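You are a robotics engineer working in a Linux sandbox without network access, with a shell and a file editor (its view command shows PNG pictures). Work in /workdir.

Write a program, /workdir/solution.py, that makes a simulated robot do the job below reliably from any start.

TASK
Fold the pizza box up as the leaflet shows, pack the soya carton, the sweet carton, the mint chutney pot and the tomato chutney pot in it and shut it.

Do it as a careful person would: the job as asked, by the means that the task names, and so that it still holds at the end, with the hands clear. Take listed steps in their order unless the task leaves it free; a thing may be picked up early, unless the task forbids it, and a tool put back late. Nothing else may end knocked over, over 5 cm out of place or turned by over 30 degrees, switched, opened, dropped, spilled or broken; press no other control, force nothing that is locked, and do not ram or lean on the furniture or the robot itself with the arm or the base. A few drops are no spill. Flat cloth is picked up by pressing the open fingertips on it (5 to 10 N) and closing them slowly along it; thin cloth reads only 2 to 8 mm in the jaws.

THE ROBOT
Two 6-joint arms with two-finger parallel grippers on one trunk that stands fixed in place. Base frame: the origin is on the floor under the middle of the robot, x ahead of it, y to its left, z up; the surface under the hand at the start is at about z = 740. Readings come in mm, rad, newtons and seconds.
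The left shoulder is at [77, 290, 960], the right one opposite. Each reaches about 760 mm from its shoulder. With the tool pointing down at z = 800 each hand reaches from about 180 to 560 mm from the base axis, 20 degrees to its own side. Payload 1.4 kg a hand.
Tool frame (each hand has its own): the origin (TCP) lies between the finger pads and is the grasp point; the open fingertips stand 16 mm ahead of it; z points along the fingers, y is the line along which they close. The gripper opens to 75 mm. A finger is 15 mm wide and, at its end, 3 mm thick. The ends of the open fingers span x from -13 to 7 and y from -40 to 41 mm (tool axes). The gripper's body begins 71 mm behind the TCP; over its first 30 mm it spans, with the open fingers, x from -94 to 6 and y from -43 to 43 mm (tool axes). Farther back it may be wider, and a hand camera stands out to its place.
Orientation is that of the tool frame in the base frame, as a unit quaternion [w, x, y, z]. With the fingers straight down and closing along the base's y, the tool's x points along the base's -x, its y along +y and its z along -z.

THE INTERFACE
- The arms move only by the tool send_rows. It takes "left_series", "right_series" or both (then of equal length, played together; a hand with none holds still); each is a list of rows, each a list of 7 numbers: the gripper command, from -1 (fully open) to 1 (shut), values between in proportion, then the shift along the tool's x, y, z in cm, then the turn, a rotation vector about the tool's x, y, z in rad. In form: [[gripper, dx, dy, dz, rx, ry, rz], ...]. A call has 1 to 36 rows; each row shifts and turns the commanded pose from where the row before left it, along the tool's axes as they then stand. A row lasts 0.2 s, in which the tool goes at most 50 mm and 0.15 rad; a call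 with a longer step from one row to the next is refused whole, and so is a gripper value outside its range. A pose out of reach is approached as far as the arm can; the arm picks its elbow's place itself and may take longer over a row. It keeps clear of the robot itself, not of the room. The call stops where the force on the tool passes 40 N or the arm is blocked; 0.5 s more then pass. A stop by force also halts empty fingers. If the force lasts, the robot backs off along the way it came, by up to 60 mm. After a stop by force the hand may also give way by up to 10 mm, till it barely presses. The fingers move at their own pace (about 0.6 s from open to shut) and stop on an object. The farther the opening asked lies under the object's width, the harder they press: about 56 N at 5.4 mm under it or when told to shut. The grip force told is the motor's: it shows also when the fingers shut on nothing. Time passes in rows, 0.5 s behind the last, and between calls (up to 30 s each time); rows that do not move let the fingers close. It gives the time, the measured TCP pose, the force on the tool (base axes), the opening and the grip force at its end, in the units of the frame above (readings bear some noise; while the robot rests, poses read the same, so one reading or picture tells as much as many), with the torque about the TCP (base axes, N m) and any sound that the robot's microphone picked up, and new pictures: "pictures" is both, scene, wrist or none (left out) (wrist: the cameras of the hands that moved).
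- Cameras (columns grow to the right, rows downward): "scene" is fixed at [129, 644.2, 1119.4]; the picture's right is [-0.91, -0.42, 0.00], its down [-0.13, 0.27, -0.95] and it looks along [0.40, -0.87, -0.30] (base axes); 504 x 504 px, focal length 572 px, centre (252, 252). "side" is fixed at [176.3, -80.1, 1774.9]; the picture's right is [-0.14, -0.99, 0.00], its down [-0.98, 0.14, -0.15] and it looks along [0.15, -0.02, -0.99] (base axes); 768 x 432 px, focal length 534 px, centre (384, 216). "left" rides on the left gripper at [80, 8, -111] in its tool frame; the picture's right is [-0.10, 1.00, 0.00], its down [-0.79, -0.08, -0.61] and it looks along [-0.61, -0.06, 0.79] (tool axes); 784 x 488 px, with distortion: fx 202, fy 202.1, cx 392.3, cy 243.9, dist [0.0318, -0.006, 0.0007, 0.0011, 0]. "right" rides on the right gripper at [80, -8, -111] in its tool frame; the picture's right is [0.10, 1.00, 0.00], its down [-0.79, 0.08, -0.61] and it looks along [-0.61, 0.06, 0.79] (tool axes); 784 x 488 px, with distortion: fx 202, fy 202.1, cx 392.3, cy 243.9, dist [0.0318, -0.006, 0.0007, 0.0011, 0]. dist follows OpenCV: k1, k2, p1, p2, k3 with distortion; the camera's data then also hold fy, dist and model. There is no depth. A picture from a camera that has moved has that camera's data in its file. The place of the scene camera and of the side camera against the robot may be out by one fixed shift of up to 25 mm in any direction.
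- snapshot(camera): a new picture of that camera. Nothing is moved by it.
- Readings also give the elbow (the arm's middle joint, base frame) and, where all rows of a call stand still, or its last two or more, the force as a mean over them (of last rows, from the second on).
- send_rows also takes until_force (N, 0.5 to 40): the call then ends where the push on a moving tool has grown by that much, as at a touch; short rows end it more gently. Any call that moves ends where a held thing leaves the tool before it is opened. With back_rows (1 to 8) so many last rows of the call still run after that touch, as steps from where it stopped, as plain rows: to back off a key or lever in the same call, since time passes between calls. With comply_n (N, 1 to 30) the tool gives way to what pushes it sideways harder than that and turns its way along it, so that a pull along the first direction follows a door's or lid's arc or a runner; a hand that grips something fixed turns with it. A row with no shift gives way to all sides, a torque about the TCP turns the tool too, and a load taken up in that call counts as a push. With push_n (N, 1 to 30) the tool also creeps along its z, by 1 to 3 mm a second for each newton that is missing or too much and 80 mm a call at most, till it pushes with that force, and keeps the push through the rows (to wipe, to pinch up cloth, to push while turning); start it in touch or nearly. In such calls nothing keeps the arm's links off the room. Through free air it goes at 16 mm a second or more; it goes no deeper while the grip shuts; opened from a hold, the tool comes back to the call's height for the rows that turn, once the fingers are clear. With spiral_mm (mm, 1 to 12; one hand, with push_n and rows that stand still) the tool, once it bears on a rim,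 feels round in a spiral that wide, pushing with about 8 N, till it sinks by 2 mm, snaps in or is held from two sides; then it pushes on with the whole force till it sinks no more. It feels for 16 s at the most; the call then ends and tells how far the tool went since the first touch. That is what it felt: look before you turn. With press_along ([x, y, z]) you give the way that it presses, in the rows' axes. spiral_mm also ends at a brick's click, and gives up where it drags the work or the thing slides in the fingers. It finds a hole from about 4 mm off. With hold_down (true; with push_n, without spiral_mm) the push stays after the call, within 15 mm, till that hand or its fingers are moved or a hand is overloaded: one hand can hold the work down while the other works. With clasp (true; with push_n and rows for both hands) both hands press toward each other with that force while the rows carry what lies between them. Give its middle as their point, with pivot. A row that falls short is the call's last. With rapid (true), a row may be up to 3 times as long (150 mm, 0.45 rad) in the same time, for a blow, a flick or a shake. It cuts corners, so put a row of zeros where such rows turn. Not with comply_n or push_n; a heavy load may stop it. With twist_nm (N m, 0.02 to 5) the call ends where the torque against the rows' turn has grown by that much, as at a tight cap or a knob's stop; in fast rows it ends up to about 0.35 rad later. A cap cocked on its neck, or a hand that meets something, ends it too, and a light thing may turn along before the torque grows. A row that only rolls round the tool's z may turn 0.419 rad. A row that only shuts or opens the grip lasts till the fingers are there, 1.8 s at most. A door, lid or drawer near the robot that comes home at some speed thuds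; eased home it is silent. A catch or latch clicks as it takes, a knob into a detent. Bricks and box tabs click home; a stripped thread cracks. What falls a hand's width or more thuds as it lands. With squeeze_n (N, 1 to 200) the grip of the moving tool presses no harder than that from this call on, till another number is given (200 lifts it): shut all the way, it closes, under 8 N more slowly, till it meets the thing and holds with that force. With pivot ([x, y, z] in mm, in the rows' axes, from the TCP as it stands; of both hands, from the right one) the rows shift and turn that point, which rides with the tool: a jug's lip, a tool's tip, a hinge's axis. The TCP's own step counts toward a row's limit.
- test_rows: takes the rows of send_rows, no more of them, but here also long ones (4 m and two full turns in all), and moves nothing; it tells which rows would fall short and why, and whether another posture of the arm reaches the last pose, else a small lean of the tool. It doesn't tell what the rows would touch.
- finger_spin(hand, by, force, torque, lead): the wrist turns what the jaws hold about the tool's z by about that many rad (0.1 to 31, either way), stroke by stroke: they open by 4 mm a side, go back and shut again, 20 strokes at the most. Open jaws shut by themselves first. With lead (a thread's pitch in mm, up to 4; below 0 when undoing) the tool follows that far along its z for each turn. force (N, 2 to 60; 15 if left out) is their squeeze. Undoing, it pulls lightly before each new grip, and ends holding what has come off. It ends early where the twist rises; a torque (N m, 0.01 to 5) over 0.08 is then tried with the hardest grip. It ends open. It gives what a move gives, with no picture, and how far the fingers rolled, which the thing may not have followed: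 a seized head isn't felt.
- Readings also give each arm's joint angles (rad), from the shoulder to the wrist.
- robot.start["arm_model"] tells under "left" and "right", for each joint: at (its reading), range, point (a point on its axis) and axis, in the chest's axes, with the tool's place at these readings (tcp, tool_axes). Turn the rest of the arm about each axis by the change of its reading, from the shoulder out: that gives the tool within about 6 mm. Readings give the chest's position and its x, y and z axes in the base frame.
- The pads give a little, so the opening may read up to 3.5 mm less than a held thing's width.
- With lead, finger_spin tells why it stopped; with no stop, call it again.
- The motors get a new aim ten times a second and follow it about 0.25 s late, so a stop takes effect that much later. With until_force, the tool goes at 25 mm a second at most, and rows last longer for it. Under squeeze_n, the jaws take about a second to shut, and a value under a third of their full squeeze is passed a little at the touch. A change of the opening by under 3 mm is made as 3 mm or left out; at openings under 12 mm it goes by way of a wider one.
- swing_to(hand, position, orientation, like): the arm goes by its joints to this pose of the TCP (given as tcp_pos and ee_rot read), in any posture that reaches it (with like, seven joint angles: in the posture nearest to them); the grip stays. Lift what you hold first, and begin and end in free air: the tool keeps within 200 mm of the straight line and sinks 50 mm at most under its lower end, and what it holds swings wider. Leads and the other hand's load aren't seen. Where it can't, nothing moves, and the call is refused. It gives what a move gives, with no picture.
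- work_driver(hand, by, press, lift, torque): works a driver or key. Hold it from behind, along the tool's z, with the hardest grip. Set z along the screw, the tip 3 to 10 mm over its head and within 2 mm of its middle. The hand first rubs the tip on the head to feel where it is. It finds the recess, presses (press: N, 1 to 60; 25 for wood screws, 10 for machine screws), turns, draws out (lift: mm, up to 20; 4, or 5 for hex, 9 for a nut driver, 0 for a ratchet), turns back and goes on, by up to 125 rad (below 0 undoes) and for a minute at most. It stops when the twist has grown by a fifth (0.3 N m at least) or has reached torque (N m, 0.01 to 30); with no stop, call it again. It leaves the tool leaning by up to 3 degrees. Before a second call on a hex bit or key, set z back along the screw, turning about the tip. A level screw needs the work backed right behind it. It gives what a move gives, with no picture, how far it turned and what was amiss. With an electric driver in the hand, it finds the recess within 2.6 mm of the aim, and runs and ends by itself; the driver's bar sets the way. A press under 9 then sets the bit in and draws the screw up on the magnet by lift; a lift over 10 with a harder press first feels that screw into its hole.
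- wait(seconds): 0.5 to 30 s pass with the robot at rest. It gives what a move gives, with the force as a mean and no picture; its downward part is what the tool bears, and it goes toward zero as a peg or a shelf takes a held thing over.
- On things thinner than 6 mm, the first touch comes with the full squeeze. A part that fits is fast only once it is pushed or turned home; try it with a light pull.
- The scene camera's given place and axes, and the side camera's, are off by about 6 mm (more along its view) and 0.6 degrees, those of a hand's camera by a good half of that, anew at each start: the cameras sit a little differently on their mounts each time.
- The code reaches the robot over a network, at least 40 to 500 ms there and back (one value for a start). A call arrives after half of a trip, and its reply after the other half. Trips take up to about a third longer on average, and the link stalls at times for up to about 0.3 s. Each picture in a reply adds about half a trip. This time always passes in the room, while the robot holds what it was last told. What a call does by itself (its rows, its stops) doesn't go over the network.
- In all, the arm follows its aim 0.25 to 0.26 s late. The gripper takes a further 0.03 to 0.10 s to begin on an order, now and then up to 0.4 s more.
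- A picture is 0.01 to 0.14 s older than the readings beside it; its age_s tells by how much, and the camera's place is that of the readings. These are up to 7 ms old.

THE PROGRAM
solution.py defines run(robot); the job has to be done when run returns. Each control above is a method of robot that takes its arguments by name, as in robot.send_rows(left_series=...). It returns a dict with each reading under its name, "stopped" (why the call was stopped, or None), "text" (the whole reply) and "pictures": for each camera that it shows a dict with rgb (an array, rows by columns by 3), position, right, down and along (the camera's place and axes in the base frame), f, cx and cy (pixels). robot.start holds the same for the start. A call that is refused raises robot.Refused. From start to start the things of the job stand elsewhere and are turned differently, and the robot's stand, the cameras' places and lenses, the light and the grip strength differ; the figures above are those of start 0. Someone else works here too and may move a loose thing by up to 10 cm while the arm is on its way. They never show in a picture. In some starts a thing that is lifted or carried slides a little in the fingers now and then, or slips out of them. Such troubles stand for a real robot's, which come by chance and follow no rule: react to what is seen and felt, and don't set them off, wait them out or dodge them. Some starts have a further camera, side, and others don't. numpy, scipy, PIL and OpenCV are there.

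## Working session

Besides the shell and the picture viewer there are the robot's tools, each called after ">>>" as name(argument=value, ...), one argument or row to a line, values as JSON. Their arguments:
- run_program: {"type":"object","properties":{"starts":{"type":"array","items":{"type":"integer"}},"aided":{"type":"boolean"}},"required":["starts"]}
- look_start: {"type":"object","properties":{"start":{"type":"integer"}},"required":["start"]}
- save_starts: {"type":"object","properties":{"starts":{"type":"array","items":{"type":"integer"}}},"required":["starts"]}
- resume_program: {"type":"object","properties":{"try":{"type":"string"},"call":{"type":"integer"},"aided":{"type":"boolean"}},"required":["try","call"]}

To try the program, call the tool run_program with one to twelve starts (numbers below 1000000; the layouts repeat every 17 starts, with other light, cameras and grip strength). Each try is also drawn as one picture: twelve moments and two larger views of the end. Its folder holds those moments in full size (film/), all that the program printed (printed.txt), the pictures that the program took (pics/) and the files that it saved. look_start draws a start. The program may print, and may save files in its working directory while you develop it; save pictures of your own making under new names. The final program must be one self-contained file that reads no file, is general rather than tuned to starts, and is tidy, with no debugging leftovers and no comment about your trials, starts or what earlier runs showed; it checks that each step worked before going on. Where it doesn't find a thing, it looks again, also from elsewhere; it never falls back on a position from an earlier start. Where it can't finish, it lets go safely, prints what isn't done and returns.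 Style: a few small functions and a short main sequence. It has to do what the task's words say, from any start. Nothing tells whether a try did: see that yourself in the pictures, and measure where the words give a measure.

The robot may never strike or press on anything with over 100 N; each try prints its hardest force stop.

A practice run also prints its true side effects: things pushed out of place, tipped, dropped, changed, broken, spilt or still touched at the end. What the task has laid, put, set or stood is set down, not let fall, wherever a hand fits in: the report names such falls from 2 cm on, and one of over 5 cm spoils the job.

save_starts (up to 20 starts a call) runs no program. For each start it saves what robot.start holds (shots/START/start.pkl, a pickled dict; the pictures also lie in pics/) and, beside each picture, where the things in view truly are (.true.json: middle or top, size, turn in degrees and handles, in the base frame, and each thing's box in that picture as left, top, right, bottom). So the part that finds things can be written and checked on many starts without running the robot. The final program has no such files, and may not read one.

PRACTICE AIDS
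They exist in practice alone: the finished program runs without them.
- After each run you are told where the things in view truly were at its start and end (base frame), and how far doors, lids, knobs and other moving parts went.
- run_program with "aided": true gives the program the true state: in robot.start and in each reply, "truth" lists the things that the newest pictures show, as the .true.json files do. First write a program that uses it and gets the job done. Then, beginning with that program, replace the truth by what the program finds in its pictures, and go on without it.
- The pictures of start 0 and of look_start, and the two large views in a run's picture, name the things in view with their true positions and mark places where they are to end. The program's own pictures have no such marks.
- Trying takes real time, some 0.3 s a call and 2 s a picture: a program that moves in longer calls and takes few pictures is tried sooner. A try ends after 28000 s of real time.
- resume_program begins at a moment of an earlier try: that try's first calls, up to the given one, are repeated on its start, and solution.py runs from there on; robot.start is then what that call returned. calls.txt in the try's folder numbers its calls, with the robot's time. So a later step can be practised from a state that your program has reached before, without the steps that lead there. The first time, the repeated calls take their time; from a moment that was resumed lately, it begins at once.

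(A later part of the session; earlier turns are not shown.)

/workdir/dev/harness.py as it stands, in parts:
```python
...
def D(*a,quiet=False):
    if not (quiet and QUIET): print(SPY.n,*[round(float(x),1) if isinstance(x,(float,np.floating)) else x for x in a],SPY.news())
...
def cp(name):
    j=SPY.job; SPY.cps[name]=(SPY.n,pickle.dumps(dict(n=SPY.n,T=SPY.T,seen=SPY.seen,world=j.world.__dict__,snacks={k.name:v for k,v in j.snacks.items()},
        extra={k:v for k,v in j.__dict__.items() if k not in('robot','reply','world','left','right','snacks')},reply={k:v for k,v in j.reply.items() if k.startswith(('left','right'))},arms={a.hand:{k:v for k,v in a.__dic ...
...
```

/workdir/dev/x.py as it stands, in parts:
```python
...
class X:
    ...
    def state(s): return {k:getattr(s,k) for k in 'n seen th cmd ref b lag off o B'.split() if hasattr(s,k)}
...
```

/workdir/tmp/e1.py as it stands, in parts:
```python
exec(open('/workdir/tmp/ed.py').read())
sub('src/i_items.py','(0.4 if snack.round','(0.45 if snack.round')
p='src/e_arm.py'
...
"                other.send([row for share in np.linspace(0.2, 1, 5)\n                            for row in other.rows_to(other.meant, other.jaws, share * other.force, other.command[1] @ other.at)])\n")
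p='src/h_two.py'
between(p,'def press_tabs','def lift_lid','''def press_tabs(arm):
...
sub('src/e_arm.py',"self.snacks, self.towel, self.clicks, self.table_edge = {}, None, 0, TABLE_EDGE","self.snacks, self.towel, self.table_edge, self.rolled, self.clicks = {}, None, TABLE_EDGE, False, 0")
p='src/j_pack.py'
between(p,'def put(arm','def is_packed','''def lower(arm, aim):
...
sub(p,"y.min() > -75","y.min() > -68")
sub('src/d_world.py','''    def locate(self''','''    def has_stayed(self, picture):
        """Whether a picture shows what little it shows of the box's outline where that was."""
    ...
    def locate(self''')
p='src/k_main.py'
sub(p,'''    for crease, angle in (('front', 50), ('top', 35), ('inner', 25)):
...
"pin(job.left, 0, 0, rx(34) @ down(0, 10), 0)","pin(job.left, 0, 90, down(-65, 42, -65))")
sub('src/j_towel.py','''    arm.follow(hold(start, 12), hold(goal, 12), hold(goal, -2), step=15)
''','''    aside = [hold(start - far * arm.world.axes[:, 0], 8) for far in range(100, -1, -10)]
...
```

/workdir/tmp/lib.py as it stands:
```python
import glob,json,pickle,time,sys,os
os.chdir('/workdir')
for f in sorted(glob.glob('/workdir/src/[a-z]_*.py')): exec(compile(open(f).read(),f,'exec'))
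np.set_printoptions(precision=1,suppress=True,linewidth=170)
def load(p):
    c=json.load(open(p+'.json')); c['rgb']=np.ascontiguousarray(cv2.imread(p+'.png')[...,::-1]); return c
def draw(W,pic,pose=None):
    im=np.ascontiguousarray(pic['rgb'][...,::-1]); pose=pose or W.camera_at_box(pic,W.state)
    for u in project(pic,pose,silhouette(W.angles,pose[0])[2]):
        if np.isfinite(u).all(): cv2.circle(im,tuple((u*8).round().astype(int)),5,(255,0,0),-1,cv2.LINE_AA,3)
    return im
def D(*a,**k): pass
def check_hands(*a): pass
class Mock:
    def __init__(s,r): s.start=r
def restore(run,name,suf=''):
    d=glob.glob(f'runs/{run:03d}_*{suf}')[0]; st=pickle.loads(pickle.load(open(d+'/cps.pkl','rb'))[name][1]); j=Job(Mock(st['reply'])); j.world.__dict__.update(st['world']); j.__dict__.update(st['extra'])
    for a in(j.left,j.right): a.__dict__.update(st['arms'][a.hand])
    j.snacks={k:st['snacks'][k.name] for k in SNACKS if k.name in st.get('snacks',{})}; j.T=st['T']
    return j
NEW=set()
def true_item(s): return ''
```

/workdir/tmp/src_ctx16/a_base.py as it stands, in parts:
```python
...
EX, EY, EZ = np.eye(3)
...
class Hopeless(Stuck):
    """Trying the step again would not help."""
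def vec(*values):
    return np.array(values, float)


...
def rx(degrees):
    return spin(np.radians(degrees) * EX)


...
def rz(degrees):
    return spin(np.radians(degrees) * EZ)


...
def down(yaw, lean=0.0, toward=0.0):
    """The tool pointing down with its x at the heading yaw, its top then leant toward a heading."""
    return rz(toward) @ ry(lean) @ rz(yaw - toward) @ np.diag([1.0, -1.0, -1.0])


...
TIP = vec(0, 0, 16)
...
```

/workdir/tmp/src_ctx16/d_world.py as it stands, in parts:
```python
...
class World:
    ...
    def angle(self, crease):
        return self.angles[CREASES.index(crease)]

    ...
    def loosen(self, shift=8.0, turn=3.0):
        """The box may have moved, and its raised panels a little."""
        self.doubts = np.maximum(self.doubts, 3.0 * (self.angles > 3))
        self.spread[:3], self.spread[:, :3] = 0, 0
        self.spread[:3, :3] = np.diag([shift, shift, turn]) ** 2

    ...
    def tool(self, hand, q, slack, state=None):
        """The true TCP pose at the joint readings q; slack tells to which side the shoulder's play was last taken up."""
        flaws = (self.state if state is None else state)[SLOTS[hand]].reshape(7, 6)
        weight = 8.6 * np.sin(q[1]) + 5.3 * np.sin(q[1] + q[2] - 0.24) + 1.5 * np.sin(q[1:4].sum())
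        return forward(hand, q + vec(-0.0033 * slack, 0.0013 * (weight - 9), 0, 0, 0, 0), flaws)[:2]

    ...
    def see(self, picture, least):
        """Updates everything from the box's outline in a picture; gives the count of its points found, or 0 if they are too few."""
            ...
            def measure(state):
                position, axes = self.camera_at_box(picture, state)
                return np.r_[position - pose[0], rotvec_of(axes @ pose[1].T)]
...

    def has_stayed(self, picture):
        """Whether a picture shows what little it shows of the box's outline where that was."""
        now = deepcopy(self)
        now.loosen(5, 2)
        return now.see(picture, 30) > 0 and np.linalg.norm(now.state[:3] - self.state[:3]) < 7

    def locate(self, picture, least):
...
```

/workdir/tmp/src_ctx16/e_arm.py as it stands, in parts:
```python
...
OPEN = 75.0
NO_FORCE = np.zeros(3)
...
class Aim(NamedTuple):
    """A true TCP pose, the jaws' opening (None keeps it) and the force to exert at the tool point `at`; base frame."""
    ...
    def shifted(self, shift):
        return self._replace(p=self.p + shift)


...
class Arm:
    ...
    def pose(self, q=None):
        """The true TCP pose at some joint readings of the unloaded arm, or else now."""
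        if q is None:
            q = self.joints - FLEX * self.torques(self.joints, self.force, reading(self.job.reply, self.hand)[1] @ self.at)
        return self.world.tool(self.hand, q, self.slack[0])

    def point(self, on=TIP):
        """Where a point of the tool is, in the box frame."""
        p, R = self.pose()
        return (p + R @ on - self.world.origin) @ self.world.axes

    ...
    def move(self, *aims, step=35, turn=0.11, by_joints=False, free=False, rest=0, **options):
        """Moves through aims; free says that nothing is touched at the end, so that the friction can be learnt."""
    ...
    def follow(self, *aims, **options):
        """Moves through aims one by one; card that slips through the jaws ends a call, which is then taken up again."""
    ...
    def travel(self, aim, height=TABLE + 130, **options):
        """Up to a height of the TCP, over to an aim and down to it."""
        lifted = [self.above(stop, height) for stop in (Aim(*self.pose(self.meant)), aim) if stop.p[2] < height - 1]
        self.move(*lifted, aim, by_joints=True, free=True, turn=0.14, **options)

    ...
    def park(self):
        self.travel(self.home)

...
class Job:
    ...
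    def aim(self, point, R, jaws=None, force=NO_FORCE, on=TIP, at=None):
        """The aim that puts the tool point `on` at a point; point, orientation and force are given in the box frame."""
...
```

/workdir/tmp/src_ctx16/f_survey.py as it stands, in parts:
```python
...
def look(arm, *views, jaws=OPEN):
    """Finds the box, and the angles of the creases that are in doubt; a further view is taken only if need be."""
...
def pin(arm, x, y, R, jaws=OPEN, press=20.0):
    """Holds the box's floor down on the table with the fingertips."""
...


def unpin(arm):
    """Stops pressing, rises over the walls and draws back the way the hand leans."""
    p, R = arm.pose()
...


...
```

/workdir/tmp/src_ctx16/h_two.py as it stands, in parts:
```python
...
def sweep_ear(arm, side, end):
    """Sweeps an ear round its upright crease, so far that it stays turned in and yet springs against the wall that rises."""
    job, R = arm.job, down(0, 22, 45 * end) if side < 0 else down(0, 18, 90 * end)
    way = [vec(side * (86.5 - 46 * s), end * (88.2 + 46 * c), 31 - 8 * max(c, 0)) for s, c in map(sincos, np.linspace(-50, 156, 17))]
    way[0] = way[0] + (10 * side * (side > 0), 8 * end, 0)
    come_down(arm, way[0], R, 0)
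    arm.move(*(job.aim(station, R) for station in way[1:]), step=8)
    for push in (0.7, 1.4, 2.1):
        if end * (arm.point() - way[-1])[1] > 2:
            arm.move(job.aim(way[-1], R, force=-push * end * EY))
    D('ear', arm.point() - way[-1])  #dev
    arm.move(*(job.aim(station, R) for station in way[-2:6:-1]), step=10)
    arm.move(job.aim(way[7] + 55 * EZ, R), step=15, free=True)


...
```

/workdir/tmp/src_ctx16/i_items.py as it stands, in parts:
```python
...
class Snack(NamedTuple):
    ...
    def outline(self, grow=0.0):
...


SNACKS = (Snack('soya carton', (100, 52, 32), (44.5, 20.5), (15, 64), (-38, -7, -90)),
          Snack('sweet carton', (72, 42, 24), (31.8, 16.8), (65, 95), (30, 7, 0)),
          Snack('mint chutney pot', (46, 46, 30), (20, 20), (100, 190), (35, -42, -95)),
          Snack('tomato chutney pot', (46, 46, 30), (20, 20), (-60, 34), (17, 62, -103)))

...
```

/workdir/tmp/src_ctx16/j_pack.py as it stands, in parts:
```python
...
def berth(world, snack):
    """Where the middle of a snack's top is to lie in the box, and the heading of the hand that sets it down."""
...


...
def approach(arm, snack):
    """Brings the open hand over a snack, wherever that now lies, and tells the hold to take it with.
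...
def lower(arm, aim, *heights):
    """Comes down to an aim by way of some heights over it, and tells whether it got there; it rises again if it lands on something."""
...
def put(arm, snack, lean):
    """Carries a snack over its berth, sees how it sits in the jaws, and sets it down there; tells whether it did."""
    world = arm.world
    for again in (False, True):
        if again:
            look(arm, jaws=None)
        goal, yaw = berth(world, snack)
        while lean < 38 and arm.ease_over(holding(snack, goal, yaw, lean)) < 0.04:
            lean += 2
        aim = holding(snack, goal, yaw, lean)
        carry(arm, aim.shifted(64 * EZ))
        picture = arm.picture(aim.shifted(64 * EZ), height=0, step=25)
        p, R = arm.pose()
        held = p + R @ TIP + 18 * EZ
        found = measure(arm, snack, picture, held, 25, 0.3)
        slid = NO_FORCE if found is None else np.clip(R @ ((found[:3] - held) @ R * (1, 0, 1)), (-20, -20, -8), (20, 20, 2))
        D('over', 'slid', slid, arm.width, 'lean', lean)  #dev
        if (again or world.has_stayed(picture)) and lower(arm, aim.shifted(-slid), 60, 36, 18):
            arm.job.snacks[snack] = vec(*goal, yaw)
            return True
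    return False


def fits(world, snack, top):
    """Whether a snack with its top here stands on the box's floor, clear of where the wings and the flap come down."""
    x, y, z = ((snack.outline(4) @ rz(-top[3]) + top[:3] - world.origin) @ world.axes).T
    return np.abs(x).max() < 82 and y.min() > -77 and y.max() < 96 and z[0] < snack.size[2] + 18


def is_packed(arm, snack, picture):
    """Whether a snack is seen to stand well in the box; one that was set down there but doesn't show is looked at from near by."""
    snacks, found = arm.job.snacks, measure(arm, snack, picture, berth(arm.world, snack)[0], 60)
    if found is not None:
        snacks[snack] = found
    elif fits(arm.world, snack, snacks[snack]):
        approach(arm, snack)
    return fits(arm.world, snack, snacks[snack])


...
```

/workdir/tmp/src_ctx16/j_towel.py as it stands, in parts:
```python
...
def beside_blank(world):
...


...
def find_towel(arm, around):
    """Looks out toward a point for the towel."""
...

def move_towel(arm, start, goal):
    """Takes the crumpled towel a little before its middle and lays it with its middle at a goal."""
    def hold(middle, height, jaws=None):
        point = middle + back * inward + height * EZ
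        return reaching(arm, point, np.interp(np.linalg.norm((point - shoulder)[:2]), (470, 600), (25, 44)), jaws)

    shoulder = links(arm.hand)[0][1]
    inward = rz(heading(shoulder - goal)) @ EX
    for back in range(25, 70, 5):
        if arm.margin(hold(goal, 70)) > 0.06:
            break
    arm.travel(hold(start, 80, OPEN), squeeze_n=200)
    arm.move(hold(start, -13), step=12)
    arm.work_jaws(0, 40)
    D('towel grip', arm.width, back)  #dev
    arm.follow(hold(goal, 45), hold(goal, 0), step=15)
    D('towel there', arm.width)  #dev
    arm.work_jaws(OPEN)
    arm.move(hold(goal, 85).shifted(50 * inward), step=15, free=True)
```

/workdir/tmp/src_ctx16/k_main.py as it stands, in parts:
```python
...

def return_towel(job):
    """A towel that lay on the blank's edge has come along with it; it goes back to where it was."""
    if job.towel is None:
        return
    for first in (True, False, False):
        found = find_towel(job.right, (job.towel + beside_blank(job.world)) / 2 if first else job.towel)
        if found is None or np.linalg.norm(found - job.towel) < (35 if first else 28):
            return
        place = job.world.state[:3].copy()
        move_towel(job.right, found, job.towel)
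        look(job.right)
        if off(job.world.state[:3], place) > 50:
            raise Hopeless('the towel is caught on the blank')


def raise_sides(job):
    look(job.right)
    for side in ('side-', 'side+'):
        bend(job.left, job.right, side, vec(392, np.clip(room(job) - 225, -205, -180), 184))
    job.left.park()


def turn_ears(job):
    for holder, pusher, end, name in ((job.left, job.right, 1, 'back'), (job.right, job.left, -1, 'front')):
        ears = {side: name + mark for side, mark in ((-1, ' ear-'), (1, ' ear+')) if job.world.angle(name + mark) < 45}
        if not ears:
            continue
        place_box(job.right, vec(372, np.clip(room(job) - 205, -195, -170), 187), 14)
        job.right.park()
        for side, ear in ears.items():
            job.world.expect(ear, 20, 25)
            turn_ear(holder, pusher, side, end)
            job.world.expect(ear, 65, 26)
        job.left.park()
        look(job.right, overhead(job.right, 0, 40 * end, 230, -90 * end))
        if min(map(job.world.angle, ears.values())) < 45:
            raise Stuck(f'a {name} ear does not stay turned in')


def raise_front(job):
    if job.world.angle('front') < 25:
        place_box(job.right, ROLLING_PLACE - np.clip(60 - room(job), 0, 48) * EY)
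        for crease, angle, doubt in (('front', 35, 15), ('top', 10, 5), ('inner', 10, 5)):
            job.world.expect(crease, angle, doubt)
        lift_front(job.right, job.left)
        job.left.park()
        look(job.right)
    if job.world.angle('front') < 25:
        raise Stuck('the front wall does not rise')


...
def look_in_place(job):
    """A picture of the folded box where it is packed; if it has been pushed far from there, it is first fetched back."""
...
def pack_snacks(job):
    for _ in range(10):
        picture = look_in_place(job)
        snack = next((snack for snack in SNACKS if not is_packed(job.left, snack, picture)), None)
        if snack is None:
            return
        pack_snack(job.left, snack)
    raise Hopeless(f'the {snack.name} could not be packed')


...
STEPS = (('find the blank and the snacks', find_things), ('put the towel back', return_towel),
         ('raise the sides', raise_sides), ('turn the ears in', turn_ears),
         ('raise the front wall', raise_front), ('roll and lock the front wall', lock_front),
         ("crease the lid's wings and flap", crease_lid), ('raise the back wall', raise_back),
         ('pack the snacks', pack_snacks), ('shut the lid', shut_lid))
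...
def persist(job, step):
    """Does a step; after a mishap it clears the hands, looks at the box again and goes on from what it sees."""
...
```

```bash
cd /workdir && cat > tmp/st3.py <<'E'
exec(open('/workdir/tmp/lib.py').read())
for d in sorted(glob.glob('runs/11[16]_*')):
    if not os.path.exists(d+'/snk.pkl'): continue
    run,st=os.path.basename(d).split('_')
    try: j=restore(int(run),'s7',st)
    except KeyError: continue
    L={e['n']:e for e in pickle.load(open(d+'/log.pkl','rb'))}; W=j.world; out=''; T={}; B={}
    for n,e in L.items():
        for t in e['r'].get('truth') or []: T[t['name']]=t
        B[n]=T.get('pizza box')
    for k in pickle.load(open(d+'/snk.pkl','rb')):
        if k['fn']!='put': continue
        p=dict(k['pic'],rgb=cv2.imdecode(k['pic']['jpg'],1)); i=int(np.argmax([t['centre'][2] for t in k['T']])); b=B[k['n']]
        W.state[:3]=L[k['n']]['box']; now=deepcopy(W); now.loosen(5,2); sup=now.see(p,10)
        true=(vec(*k['T'][i]['centre'])-b['centre'])@rz(b['yaw'])
        def held(w):
            P,R=w.tool('left',p['joints'],p['slack']); return (P+R@TIP-w.origin)@w.axes
        out+=' |%s %3.0f,%3.0f >%3.0f,%3.0f (%3d)'%(SNACKS[i].name[:2],*(true-held(W))[:2],*(true-held(now))[:2],sup)
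    print(run,st[5:],out)
E
python3 tmp/st3.py
```

```text
111 34  |so   3, -2 > -1, -6 (121) |sw   9,  1 >  7,  0 (218) |mi   4,  1 >  2, -2 (253) |to   1, -3 > -0, -3 (140)
111 35  |so   3, -3 >  0, -4 (123) |sw   4,  0 >  2, -3 (279) |mi   6,  1 >  4, -1 (223) |to   2, -1 >  1, -2 (152)
111 36  |so   5,  1 >  0, -0 (102) |sw -66,-150 >-52,-169 ( 23)
111 37  |so   5, -1 >  1, -3 (107) |sw   9,  2 >  6, -2 (299) |mi   6,  1 >  3, -0 (213) |to   5,  1 >  1, -1 (139)
111 38 
111 39  |so   2, -2 >  1, -3 (123) |sw   5,  1 >  4, -2 (303) |mi   2,  1 >  2, -2 (208) |to  -1, -4 > -2, -5 (155)
111 40  |so   2, -2 >  0, -2 (115) |sw   6,  0 >  4,  0 (300) |mi   5, -0 >  2, -1 (223) |to  -1, -4 > -2, -4 (154)
111 41  |so   4, -8 >  1, -9 (115) |sw   5,  1 >  4, -1 (221) |mi   5,  1 >  2, -1 (166) |to  -1, -6 > -3, -9 (148)
111 44  |so   1, -3 > -0, -7 (102) |sw  -0,  2 > -1, -1 (197) |mi   2,  1 >  2, -2 (172) |to   1, -0 > -1, -2 (145)
111 45  |so   4, -4 > -1, -5 (126) |sw   7, -1 >  5,  0 (269) |mi   7,  0 >  5, -2 (252) |to   2, -2 > -2, -2 (147)
111 46  |so   2, -3 >  0, -3 ( 93) |sw   6,  0 >  3, -2 (295) |mi  -1,  1 > -3, -3 (241) |mi   1,  3 > -0, -2 (246) |to   2, -2 >  0, -3 (143)
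111 47  |so   3, -3 >  1, -5 (120) |sw   8,  2 >  6,  2 (261) |mi   4,  1 >  3, -2 (204) |to   2, -1 > -0, -3 (142)
116 50  |so   2, -2 > -1, -4 (154) |sw   3, -0 >  2, -2 (281) |mi   2, -1 > -0, -2 (165) |to   2, -3 > -0, -3 (123)
116 51  |so   3,  2 > -0, -1 (176) |sw   6,  3 >  3, -1 (150) |mi   5, -1 >  2, -4 (169) |to   2, -3 > -1, -7 (137)
116 52  |so   1, -4 > -1, -4 (134) |sw   5,  1 >  2,  0 (287) |mi   2, -3 > -0, -4 (158) |to   1, -2 > -1, -3 (133)
116 55  |so  19, -1 >  2, -3 (123) |so  18, -2 >  2, -4 (131) |sw   5,  1 >  3, -0 (266) |sw   3,  0 >  1, -0 (245) |mi   3, -2 >  1, -5 (166) |to   3, -1 > -0, -3 (124) |mi   1,  1 >  1, -4 (157) |mi   3, -0 >  1, -2 (161)
116 58  |so   3, -4 >  5, -4 (137) |sw   5,  0 >  3,  1 (201) |mi   2, -3 >  0, -4 (164) |to   2, -4 > -2, -4 (138)
116 61  |so   4, -1 >  1, -3 (142) |so   4,  1 >  0, -2 (131) |sw  10,  3 >  7, -0 (180) |mi   4,  1 >  1, -0 (155) |to   3,  1 > -0,  0 (121)
116 62  |so   3, -2 >  0, -3 (135) |sw   6,  0 >  5, -2 (290) |mi   3, -1 >  1, -3 (150) |to   2, -3 >  0, -4 (119)
116 64  |so   4, -5 > -0, -6 (136) |sw   5,  0 >  3, -2 (285) |mi   4, -0 >  1, -2 (171) |to   3, -1 >  1, -1 (124) |to   2, -2 >  1, -2 (117) |to   2, -4 > -0, -3 (123)
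```

```bash
cd /workdir && cat tmp/ed.py && cat > tmp/e.py <<'E'
exec(open('/workdir/tmp/ed.py').read())
def rep(f,a,b):
    s=open('src/'+f).read(); assert s.count(a)==1,(f,a,s.count(a)); open('src/'+f,'w').write(s.replace(a,b))
rep('d_world.py','''    def has_stayed(self, picture):
        """Whether a picture shows what little it shows of the box's outline where that was."""
        now = deepcopy(self)
        now.loosen(5, 2)
        return now.see(picture, 30) > 0 and np.linalg.norm(now.state[:3] - self.state[:3]) < 7
''','''    def glimpsed(self, picture):
        """A copy with the box where a near picture shows it, close to where it was; None if it doesn't show there."""
        now = deepcopy(self)
        now.loosen(5, 2)
        return now if now.see(picture, 65) else None
''')
rep('j_pack.py','''        found = measure(arm, snack, picture, held, 25, 0.3)
        slid = NO_FORCE if found is None else np.clip(R @ ((found[:3] - held) @ R * (1, 0, 1)), (-20, -20, -8), (20, 20, 2))
        D('over', 'slid', slid, arm.width, 'lean', lean)  #dev
        if (again or world.has_stayed(picture)) and lower(arm, aim.shifted(-slid), 60, 36, 18):
            arm.job.snacks[snack] = vec(*goal, yaw)
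            return True
    return False
''','''        found = measure(arm, snack, picture, held, play, 0.3)
        slid = NO_FORCE if found is None else np.clip(R @ ((found[:3] - held) @ R * (1, 0, 1)), (-play, -play, -8), (play, play, 2))
        near = world.glimpsed(picture)
        astray = berth(near or world, snack)[0] - goal
        D('over', 'slid', slid, near and astray[:2], arm.width, 'lean', lean)  #dev
        if near and np.linalg.norm(astray) < 8:
            break
    if not lower(arm, aim.shifted(astray - slid), 60, 36, 18, 9):
        return False
    arm.job.snacks[snack] = vec(*goal, yaw)
    return True
''')
rep('j_pack.py','''    """Carries a snack over its berth, sees how it sits in the jaws, and sets it down there; tells whether it did."""
    world = arm.world
''','''    """Carries a snack over its berth, sees where the box is and how the snack sits in the jaws, and sets it down; tells whether it did."""
    world, play = arm.world, 5 if snack.round else 22
''')
rep('i_items.py','(-38, -7, -90)','(-35, -6, -90)'); rep('i_items.py','(30, 7, 0)','(32, 9, 0)'); rep('i_items.py','(35, -42, -95)','(37, -41, -95)'); rep('i_items.py','(17, 62, -103)','(19, 63, -103)')
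rep('j_pack.py','''def fits(world, snack, top):
    """Whether a snack with its top here stands on the box's floor, clear of where the wings and the flap come down."""
    x, y, z = ((snack.outline(4) @''','''def fits(world, snack, top, margin):
    """Whether a snack with its top here stands on the box's floor, with its label a margin from where the wings and the flap come down."""
    x, y, z = ((snack.outline(margin) @''')
rep('j_pack.py','def is_packed(arm, snack, picture):','def is_packed(arm, snack, picture, margin):')
rep('j_pack.py','''    elif fits(arm.world, snack, snacks[snack]):
        approach(arm, snack)
    return fits(arm.world, snack, snacks[snack])''','''    elif fits(arm.world, snack, snacks[snack], 0):
        approach(arm, snack)
    return fits(arm.world, snack, snacks[snack], margin)''')
rep('k_main.py','''    for _ in range(10):
        picture = look_in_place(job)
        snack = next((snack for snack in SNACKS if not is_packed(job.left, snack, picture)), None)''','''    """Packs the snacks in their order, and sets right any that stands badly; it gets less fussy if that doesn't help."""
    for margin in (4, 4, 4, 4, 4, 3, 1, -1, -3, -5, -5, -5):
        picture = look_in_place(job)
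        snack = next((snack for snack in SNACKS if not is_packed(job.left, snack, picture, margin)), None)''')
# ears
rep('h_two.py','''    for push in (0.7, 1.4, 2.1):
        if end * (arm.point() - way[-1])[1] > 2:
            arm.move(job.aim(way[-1], R, force=-push * end * EY))
''','''    onward, push = vec(side * (end > 0), -end, 0), NO_FORCE
    for _ in range(3):
        short = (way[-1] - arm.point()) * onward > 2
        if short.any():
            push = push + 0.7 * onward * short
            arm.move(job.aim(way[-1], R, force=push))
''')
s=open('src/k_main.py').read(); a=s.index('def turn_ears'); b=s.index('def raise_front')
s=s[:a]+'''def turn_ears(job):
    """The back ears have to stay nearly square, or else the back wall jams under them."""
    back, front = (job.left, job.right, 1, 'back'), (job.right, job.left, -1, 'front')
    for holder, pusher, end, name, least in ((*back, 82), (*back, 82), (*back, 78), (*front, 45)):
        ears = {side: name + mark for side, mark in ((-1, ' ear-'), (1, ' ear+')) if job.world.angle(name + mark) < least}
'''+s[a:b].split("< 45}\n",1)[1]+s[b:]
a=s.index('def return_towel'); b=s.index('def raise_sides')
s=s[:a]+'''def return_towel(job):
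    """A towel that lay on the blank's edge and has come along with it goes back to where it was."""
    if job.towel is None:
        return
    for first in (True, False, False):
        found = find_towel(job.right, (job.towel + beside_blank(job.world)) / 2 if first else job.towel)
        if found is None or np.linalg.norm(found - job.towel) < (35 if first else 28):
            return
        came_free = move_towel(job.left, job.right, found, job.towel)
        job.left.park()
        look(job.right)
        if not came_free:
            raise Hopeless('the towel is caught on the blank')


'''+s[b:]
s=s.replace("""         ('raise the front wall', raise_front), ('roll and lock the front wall', lock_front),
""","""         ('raise the front wall', raise_front), ('roll and lock the front wall', lock_front), ('see to the towel', return_towel),
""")
open('src/k_main.py','w').write(s)
rep('j_towel.py','''def move_towel(arm, start, goal):
    """Takes the crumpled towel a little before its middle and lays it with its middle at a goal."""
''','''def move_towel(holder, arm, start, goal):
    """Takes the crumpled towel a little before its middle, draws it off the blank and lays it with its middle at a goal.

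    A towel that is caught is not tugged at: the blank is let go along with it. Tells whether the towel came free.
    """
''')
rep('j_towel.py','''    arm.travel(hold(start, 80, OPEN), squeeze_n=200)
''','''    arm.travel(hold(start, 80, OPEN), squeeze_n=200)
    pin(holder, 0, -30, rx(30) @ down(0, 10), 0)
''')
rep('j_towel.py','''    arm.follow(hold(goal, 45), hold(goal, 0), step=15)
''','''    for stop in np.linspace(start, goal + 35 * EZ, int(np.linalg.norm(goal - start) / 12) + 2):
        arm.follow(hold(stop, 0), step=12)
        came_free = np.linalg.norm((arm.pose()[0] - hold(stop, 0).p)[:2]) < 18
        D('draw', arm.pose()[0] - hold(stop, 0).p)  #dev
        if not came_free:
            arm.follow(Aim(*arm.pose()), step=5)
            break
    unpin(holder)
    arm.follow(hold(goal, 35), hold(goal, 0), step=15)
''')
rep('j_towel.py','''shifted(50 * inward), step=15, free=True)''','''shifted(50 * inward), step=15, free=True)
    return came_free''')
E
python3 tmp/e.py && cat > dev/x2.py <<'E'
def experiment(j):
    for i,(what,step) in enumerate(STEPS[:3]):
        if i<getattr(j,'done',0): continue
        persist(j,step); j.done=i+1; D('=== %d'%i,what,'t=%.0f'%j.reply['t']); cp('s%d'%i)
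    return_towel(j)
E
./mk x2 116:s0:49 116:s0:48
```

```text
import os; os.chdir('/workdir')
def sub(p,*pairs):
    s=open(p).read()
    for a,b in zip(pairs[::2],pairs[1::2]):
        assert a in s,(p,a); s=s.replace(a,b)
    open(p,'w').write(s)
def between(p,a,b,new):
    s=open(p).read(); i=s.index(a); k=s.index(b,i) if b else len(s); open(p,'w').write(s[:i]+new+s[k:])
116_start49 49
116_start48 56
```

>>> resume_program(
  try="116_start49",
  call=49,
  aided=true,
)

```text
start 49: the program ran to its end; ended at 443 s after 146 calls; force stops 0; side effects: none; picture: runs/118_start49/film.png
truly, at the start (base frame, mm): pizza box middle [478.0, -81.0, 742.0], turned -168.0 degrees; soya carton middle [466.0, 235.0, 764.0], turned -86.0 degrees; pizza box inside top [479.0, -83.0, 743.0], turned -168.0 degrees; sweet carton middle [545.0, 240.0, 760.0], turned -86.0 degrees; mint chutney pot middle [314.0, 224.0, 763.0], turned -86.0 degrees; tomato chutney pot middle [389.0, 229.0, 763.0], turned -86.0 degrees; pizza box right side middle [369.0, -104.0, 742.0], turned to 0.1 degrees (shut 90.0, open 0.0); pizza box right front ear middle [345.0, 11.0, 742.0], turned to 0.0 degrees (shut 90.0, open 0.0); pizza box right back ear middle [393.0, -218.0, 742.0], turned to -0.0 degrees (shut 90.0, open 0.0); snack board middle [429.0, 232.0, 744.0], turned -86.0 degrees; pizza box front wall middle [454.0, 33.0, 742.0], turned to -0.0 degrees (shut 90.0, open 0.0); pizza box wall top middle [448.0, 61.0, 742.0], turned to -0.0 degrees (shut 90.0, open 0.0); pizza box inner wall middle [443.0, 88.0, 742.0], turned to -0.0 degrees (shut 90.0, open 0.0); pizza box back wall middle [503.0, -195.0, 742.0], turned to 0.1 degrees (shut 90.0,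 open 0.0); pizza box right lid wing middle [427.0, -328.0, 742.0], turned to -0.0 degrees (shut 90.0, open 0.0); pizza box left side middle [588.0, -58.0, 742.0], turned to -0.0 degrees (shut 90.0, open 0.0)
truly, at the end (base frame, mm): pizza box middle [425.0, -165.0, 742.0], turned -180.0 degrees; soya carton middle [466.0, 235.0, 764.0], turned -86.0 degrees; pizza box inside top [425.0, -166.0, 743.0], turned -180.0 degrees; sweet carton middle [545.0, 240.0, 760.0], turned -86.0 degrees; mint chutney pot middle [314.0, 224.0, 763.0], turned -86.0 degrees; tomato chutney pot middle [389.0, 229.0, 763.0], turned -86.0 degrees; pizza box left back ear middle [517.0, -280.0, 766.0], turned to -2.2 degrees (shut 90.0, open 0.0); pizza box left lid wing middle [528.0, -396.0, 742.0], turned to 1.3 degrees (shut 90.0, open 0.0); towel middle [693.0, -247.0, 755.0], its own corners [[719.0, -332.0, 741.0], [662.0, -371.0, 741.0], [686.0, -340.0, 765.0], [737.0, -93.0, 741.0]], 29% lying open; pizza box left side middle [515.0, -164.0, 766.0], turned to 81.9 degrees (shut 90.0, open 0.0); pizza box back wall middle [426.0, -281.0, 742.0], turned to 0.0 degrees (shut 90.0, open 0.0); pizza box lid middle [426.0, -393.0, 742.0], turned to -0.0 degrees (shut 90.0, open 0.0); pizza box lid flap middle [427.0, -500.0, 742.0], turned to 0.0 degrees (shut 90.0, open 0.0); pizza box right back ear middle [335.0, -282.0, 766.0], turned to -0.6 degrees (shut 90.0, open 0.0); pizza box left front ear middle [515.0, -47.0, 766.0], turned to -2.2 degrees (shut 90.0, open 0.0); pizza box right lid wing middle [325.0, -397.0, 742.0], turned to -0.0 degrees (shut 90.0, open 0.0)
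truly, parts that move: pizza box right side turns from 90 (shut) to 0 (open) degrees: 0.1 at the start, 0.1 to 141.6 on the way, 82.6 at the end; pizza box right front ear turns from 90 (shut) to 0 (open) degrees: 0 at the start, -14.6 to 0.3 on the way, -0.6 at the end; pizza box right back ear turns from 90 (shut) to 0 (open) degrees: -0 at the start, -14.6 to -0 on the way, -0.6 at the end; pizza box front wall turns from 90 (shut) to 0 (open) degrees: -0 at the start, -0 to 0.1 on the way, -0 at the end; pizza box wall top turns from 90 (shut) to 0 (open) degrees: -0 at the start, -0 to 0.1 on the way, 0.1 at the end; pizza box inner wall turns from 90 (shut) to 0 (open) degrees: -0 at the start, -0 to 0.1 on the way, 0.1 at the end; pizza box back wall turns from 90 (shut) to 0 (open) degrees: 0.1 at the start, 0 to 0.4 on the way, 0 at the end; pizza box right lid wing turns from 90 (shut) to 0 (open) degrees: -0 at the start, -0 to -0 on the way, -0 at the end
```

```bash
cd /workdir && W=110 ./sm 118
```

```text
118_start49
50 towel [607 -321 760] 2408 [633.0, -314.0, 759]|58 towel grip 12 25|59 draw [-0 -0 -4]|60 draw [4 -1 2]|61 draw [2 -1 1]|62 draw [2 -2 1]|63 draw [-0 -2 0]|64 draw [0 -1 0]|65 draw [-0 -1 -1]|66 draw [-0 -1 -0]|67 draw [-0 -2 -1]|71 towel there 11|75 L|76 towel [648 -282 760] 2562 [677.0, -263.0, 758]|84 towel grip 3 25|85 draw [-5 -0 -7]|86 draw [-2 0 -3]|87 draw [0 -0 0]|88 draw [-2 0 -3]|92 towel there 3|96 L|97 towel [663 -261 760] 2623 [693.0, -247.0, 755]|97 ==1 t248|98 L|115 edge 27 57 7 s-=39|132 peak 80/-1 90/-1 98/2 108/2 118/2 130/2 137/2 137/2 138/2 138/2 139/2 141/2 12 s-=141 fe-=-13 be-=-13|136 L s-:84 s-=82 fe-=-2 be-=-2|154 edge 27 48 7 s+=35|168 peak 55/-4 54/-4 55/-4 56/-4 102/3 151/-44 8 s+=60 @425,-165,180|172 L s+:63|189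 peak 82/0 104/2 123/1 140/-1 143/0 144/0 145/0 145/0 147/-1 148/-1 12 s+=142 fe+=-15 be+=-15|193 L s+:85 s+=83 fe+=-1 be+=-1|194 ==2 t439|195 towel [657 -268 760] 2699 [693.0, -247.0, 755]|195 end t=443|
```

```bash
cd /workdir && ./build && python3 -m pyflakes solution.py 2>&1 | head
```

```text
solution.py 1828 lines; longest 146
set()
python3.13: No module named pyflakes
```

>>> run_program(
  starts=[66,68,69,70,71,72,73,75,78,79,80,81],
)

```text
start 66: the program ran to its end; ended at 1286 s after 682 calls; force stops 0; side effects: none; picture: runs/119_start66/film.png
truly, at the start (base frame, mm): pizza box middle [478.0, -81.0, 742.0], turned -168.0 degrees; soya carton middle [467.0, 234.0, 764.0], turned -86.0 degrees; pizza box inside top [479.0, -83.0, 743.0], turned -168.0 degrees; sweet carton middle [545.0, 240.0, 760.0], turned -86.0 degrees; mint chutney pot middle [314.0, 224.0, 763.0], turned -86.0 degrees; tomato chutney pot middle [389.0, 229.0, 763.0], turned -86.0 degrees; pizza box right side middle [369.0, -104.0, 742.0], turned to 0.1 degrees (shut 90.0, open 0.0); snack board middle [429.0, 232.0, 744.0], turned -86.0 degrees; pizza box right front ear middle [345.0, 11.0, 742.0], turned to 0.0 degrees (shut 90.0, open 0.0); pizza box right back ear middle [393.0, -218.0, 742.0], turned to -0.0 degrees (shut 90.0, open 0.0); pizza box front wall middle [454.0, 33.0, 742.0], turned to -0.0 degrees (shut 90.0, open 0.0); pizza box back wall middle [502.0, -195.0, 742.0], turned to 0.1 degrees (shut 90.0, open 0.0); pizza box inner wall middle [443.0, 88.0, 742.0], turned to -0.0 degrees (shut 90.0, open 0.0); pizza box wall top middle [448.0, 61.0, 742.0], turned to -0.0 degrees (shut 90.0, open 0.0); pizza box right lid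 wing middle [427.0, -329.0, 742.0], turned to -0.0 degrees (shut 90.0, open 0.0); pizza box left side middle [588.0, -58.0, 742.0], turned to -0.0 degrees (shut 90.0, open 0.0)
truly, at the end (base frame, mm): pizza box middle [383.0, -91.0, 741.0], turned -175.0 degrees; soya carton middle [419.0, -79.0, 759.0], turned -85.0 degrees; pizza box inside top [383.0, -93.0, 743.0], turned -175.0 degrees; sweet carton middle [349.0, -101.0, 755.0], turned 5.0 degrees; mint chutney pot middle [343.0, -48.0, 758.0], turned -89.0 degrees; tomato chutney pot middle [372.0, -149.0, 758.0], turned -125.0 degrees; pizza box right back ear middle [333.0, -185.0, 767.0], turned to 89.8 degrees (shut 90.0, open 0.0); pizza box back wall middle [392.0, -182.0, 767.0], turned to 90.3 degrees (shut 90.0, open 0.0); snack board middle [429.0, 232.0, 744.0], turned -86.0 degrees; pizza box left back ear middle [450.0, -174.0, 767.0], turned to 89.8 degrees (shut 90.0, open 0.0); pizza box right lid wing middle [301.0, -101.0, 770.0], turned to 87.9 degrees (shut 90.0, open 0.0); pizza box right side middle [297.0, -100.0, 767.0], turned to 89.3 degrees (shut 90.0, open 0.0); pizza box lid middle [384.0, -96.0, 789.0], turned to 91.3 degrees (shut 90.0, open 0.0); pizza box left lid wing middle [466.0, -85.0, 770.0], turned to 87.9 degrees (shut 90.0, open 0.0); pizza box left side middle [470.0, -83.0, 767.0], turned to 89.3 degrees (shut 90.0, open 0.0)
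truly, parts that move: pizza box right side turns from 90 (shut) to 0 (open) degrees: 0.1 at the start, 0.1 to 139.8 on the way, 89.3 at the end; pizza box right front ear turns from 90 (shut) to 0 (open) degrees: 0 at the start, -10.6 to 154.3 on the way, 89.6 at the end; pizza box right back ear turns from 90 (shut) to 0 (open) degrees: -0 at the start, -10.5 to 162.7 on the way, 89.8 at the end; pizza box front wall turns from 90 (shut) to 0 (open) degrees: -0 at the start, -0 to 90.8 on the way, 89.4 at the end; pizza box back wall turns from 90 (shut) to 0 (open) degrees: 0.1 at the start, -0.7 to 90.3 on the way, 90.3 at the end; pizza box inner wall turns from 90 (shut) to 0 (open) degrees: -0 at the start, -0 to 108.5 on the way, 89.6 at the end; pizza box wall top turns from 90 (shut) to 0 (open) degrees: -0 at the start, -0 to 98.4 on the way, 89.5 at the end; pizza box right lid wing turns from 90 (shut) to 0 (open) degrees: -0 at the start, -0 to 166.7 on the way, 87.9 at the end

start 68: the program ran to its end; ended at 1346 s after 796 calls; force stops 1, the hardest at 40 N; side effects: none; picture: runs/119_start68/film.png
truly, at the start (base frame, mm): pizza box middle [365.0, -182.0, 741.0], turned -157.0 degrees; soya carton middle [414.0, 111.0, 764.0], turned -84.0 degrees; pizza box inside top [366.0, -183.0, 743.0], turned -157.0 degrees; sweet carton middle [493.0, 119.0, 760.0], turned -84.0 degrees; mint chutney pot middle [262.0, 96.0, 763.0], turned -84.0 degrees; tomato chutney pot middle [337.0, 103.0, 763.0], turned -84.0 degrees; snack board middle [377.0, 107.0, 744.0], turned -84.0 degrees; pizza box right side middle [262.0, -225.0, 741.0], turned to 0.0 degrees (shut 90.0, open 0.0); pizza box front wall middle [320.0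, -74.0, 741.0], turned to -0.0 degrees (shut 90.0, open 0.0); pizza box left side middle [468.0, -139.0, 742.0], turned to -0.0 degrees (shut 90.0, open 0.0); pizza box back wall middle [410.0, -289.0, 742.0], turned to 0.3 degrees (shut 90.0, open 0.0); pizza box wall top middle [309.0, -48.0, 741.0], turned to 0.0 degrees (shut 90.0, open 0.0); pizza box right front ear middle [217.0, -116.0, 742.0], turned to 0.0 degrees (shut 90.0, open 0.0); pizza box right back ear middle [307.0, -332.0, 742.0], turned to 0.0 degrees (shut 90.0, open 0.0); pizza box left front ear middle [423.0, -30.0, 742.0], turned to -0.0 degrees (shut 90.0, open 0.0); pizza box inner wall middle [299.0, -22.0, 741.0], turned to 0.0 degrees (shut 90.0, open 0.0)
truly, at the end (base frame, mm): pizza box middle [357.0, -90.0, 741.0], turned -175.0 degrees; soya carton middle [390.0, -74.0, 759.0], turned -85.0 degrees; pizza box inside top [357.0, -91.0, 743.0], turned -175.0 degrees; sweet carton middle [321.0, -103.0, 755.0], turned 5.0 degrees; mint chutney pot middle [316.0, -46.0, 758.0], turned -86.0 degrees; tomato chutney pot middle [343.0, -144.0, 758.0], turned -96.0 degrees; pizza box right back ear middle [305.0, -182.0, 767.0], turned to 91.3 degrees (shut 90.0, open 0.0); pizza box back wall middle [364.0, -181.0, 767.0], turned to 89.9 degrees (shut 90.0, open 0.0); pizza box left back ear middle [423.0, -173.0, 767.0], turned to 89.6 degrees (shut 90.0, open 0.0); pizza box right lid wing middle [275.0, -99.0, 770.0], turned to 87.9 degrees (shut 90.0, open 0.0); pizza box right side middle [270.0, -97.0, 767.0], turned to 89.4 degrees (shut 90.0, open 0.0); pizza box lid middle [357.0, -95.0, 789.0], turned to 91.5 degrees (shut 90.0, open 0.0); snack board middle [377.0, 107.0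, 744.0], turned -84.0 degrees; pizza box left lid wing middle [439.0, -85.0, 770.0], turned to 87.9 degrees (shut 90.0, open 0.0); pizza box left side middle [443.0, -83.0, 767.0], turned to 89.3 degrees (shut 90.0, open 0.0)
truly, parts that move: pizza box right side turns from 90 (shut) to 0 (open) degrees: 0 at the start, 0 to 143.5 on the way, 89.4 at the end; pizza box front wall turns from 90 (shut) to 0 (open) degrees: -0 at the start, -0 to 90.7 on the way, 89.4 at the end; pizza box left side turns from 90 (shut) to 0 (open) degrees: -0 at the start, -0 to 142.6 on the way, 89.3 at the end; pizza box back wall turns from 90 (shut) to 0 (open) degrees: 0.3 at the start, -0.5 to 89.9 on the way, 89.9 at the end; pizza box wall top turns from 90 (shut) to 0 (open) degrees: 0 at the start, 0 to 98.5 on the way, 90.7 at the end; pizza box right front ear turns from 90 (shut) to 0 (open) degrees: 0 at the start, -19.4 to 151.4 on the way, 89.6 at the end; pizza box right back ear turns from 90 (shut) to 0 (open) degrees: 0 at the start, -19.4 to 169.7 on the way, 91.3 at the end; pizza box left front ear turns from 90 (shut) to 0 (open) degrees: -0 at the start, -16.7 to 172 on the way, 89.6 at the end

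start 69: the program ran to its end; ended at 1111 s after 611 calls; force stops 1, the hardest at 40 N; side effects: none; picture: runs/119_start69/film.png
truly, at the start (base frame, mm): pizza box middle [392.0, -124.0, 741.0], turned -151.0 degrees; soya carton middle [434.0, 197.0, 764.0], turned -94.0 degrees; pizza box inside top [393.0, -125.0, 743.0], turned -151.0 degrees; sweet carton middle [513.0, 191.0, 760.0], turned -94.0 degrees; mint chutney pot middle [281.0, 206.0, 763.0], turned -94.0 degrees; tomato chutney pot middle [356.0, 202.0, 763.0], turned -94.0 degrees; pizza box right front ear middle [238.0, -76.0, 741.0], turned to -0.0 degrees (shut 90.0, open 0.0); pizza box front wall middle [336.0, -22.0, 741.0], turned to -0.0 degrees (shut 90.0, open 0.0); snack board middle [396.0, 199.0, 744.0], turned -94.0 degrees; pizza box wall top middle [322.0, 3.0, 741.0], turned to 0.0 degrees (shut 90.0, open 0.0); pizza box inner wall middle [308.0, 27.0, 741.0], turned to 0.0 degrees (shut 90.0, open 0.0); pizza box right side middle [295.0, -178.0, 741.0], turned to -0.0 degrees (shut 90.0, open 0.0); pizza box left front ear middle [433.0, 33.0, 741.0], turned to -0.0 degrees (shut 90.0, open 0.0); pizza box left side middle [490.0, -70.0, 741.0], turned to 0.0 degrees (shut 90.0, open 0.0); pizza box right back ear middle [352.0, -280.0, 741.0], turned to 0.0 degrees (shut 90.0, open 0.0); pizza box back wall middle [449.0, -226.0, 741.0], turned to -0.0 degrees (shut 90.0, open 0.0)
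truly, at the end (base frame, mm): pizza box middle [364.0, -92.0, 741.0], turned -179.0 degrees; soya carton middle [397.0, -80.0, 759.0], turned -89.0 degrees; pizza box inside top [364.0, -93.0, 743.0], turned -179.0 degrees; sweet carton middle [328.0, -100.0, 755.0], turned 1.0 degrees; mint chutney pot middle [326.0, -46.0, 758.0], turned -99.0 degrees; tomato chutney pot middle [344.0, -147.0, 758.0], turned -107.0 degrees; pizza box right back ear middle [306.0, -180.0, 767.0], turned to 90.5 degrees (shut 90.0, open 0.0); pizza box back wall middle [365.0, -183.0, 767.0], turned to 90.3 degrees (shut 90.0, open 0.0); snack board middle [396.0, 199.0, 744.0], turned -94.0 degrees; pizza box left back ear middle [424.0, -179.0, 767.0], turned to 89.8 degrees (shut 90.0, open 0.0); pizza box right lid wing middle [281.0, -95.0, 769.0], turned to 87.9 degrees (shut 90.0, open 0.0); pizza box lid middle [364.0, -96.0, 788.0], turned to 91.9 degrees (shut 90.0, open 0.0); pizza box right side middle [277.0, -93.0, 767.0], turned to 89.5 degrees (shut 90.0, open 0.0); pizza box left lid wing middle [447.0, -93.0, 769.0], turned to 87.9 degrees (shut 90.0, open 0.0); pizza box left side middle [451.0, -91.0, 767.0], turned to 89.4 degrees (shut 90.0, open 0.0)
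truly, parts that move: pizza box right front ear turns from 90 (shut) to 0 (open) degrees: -0 at the start, -2.8 to 157.2 on the way, 89.6 at the end; pizza box front wall turns from 90 (shut) to 0 (open) degrees: -0 at the start, -0 to 90.9 on the way, 89.4 at the end; pizza box wall top turns from 90 (shut) to 0 (open) degrees: 0 at the start, 0 to 97.8 on the way, 90.9 at the end; pizza box inner wall turns from 90 (shut) to 0 (open) degrees: 0 at the start, 0 to 109.2 on the way, 88.3 at the end; pizza box right side turns from 90 (shut) to 0 (open) degrees: -0 at the start, -0 to 136 on the way, 89.5 at the end; pizza box left front ear turns from 90 (shut) to 0 (open) degrees: -0 at the start, -16.2 to 172 on the way, 89.6 at the end; pizza box left side turns from 90 (shut) to 0 (open) degrees: 0 at the start, 0 to 142.4 on the way, 89.4 at the end; pizza box right back ear turns from 90 (shut) to 0 (open) degrees: 0 at the start, -2.8 to 172 on the way, 90.5 at the end

start 70: the program ran to its end; ended at 1146 s after 602 calls; force stops 0; side effects: none; picture: runs/119_start70/film.png
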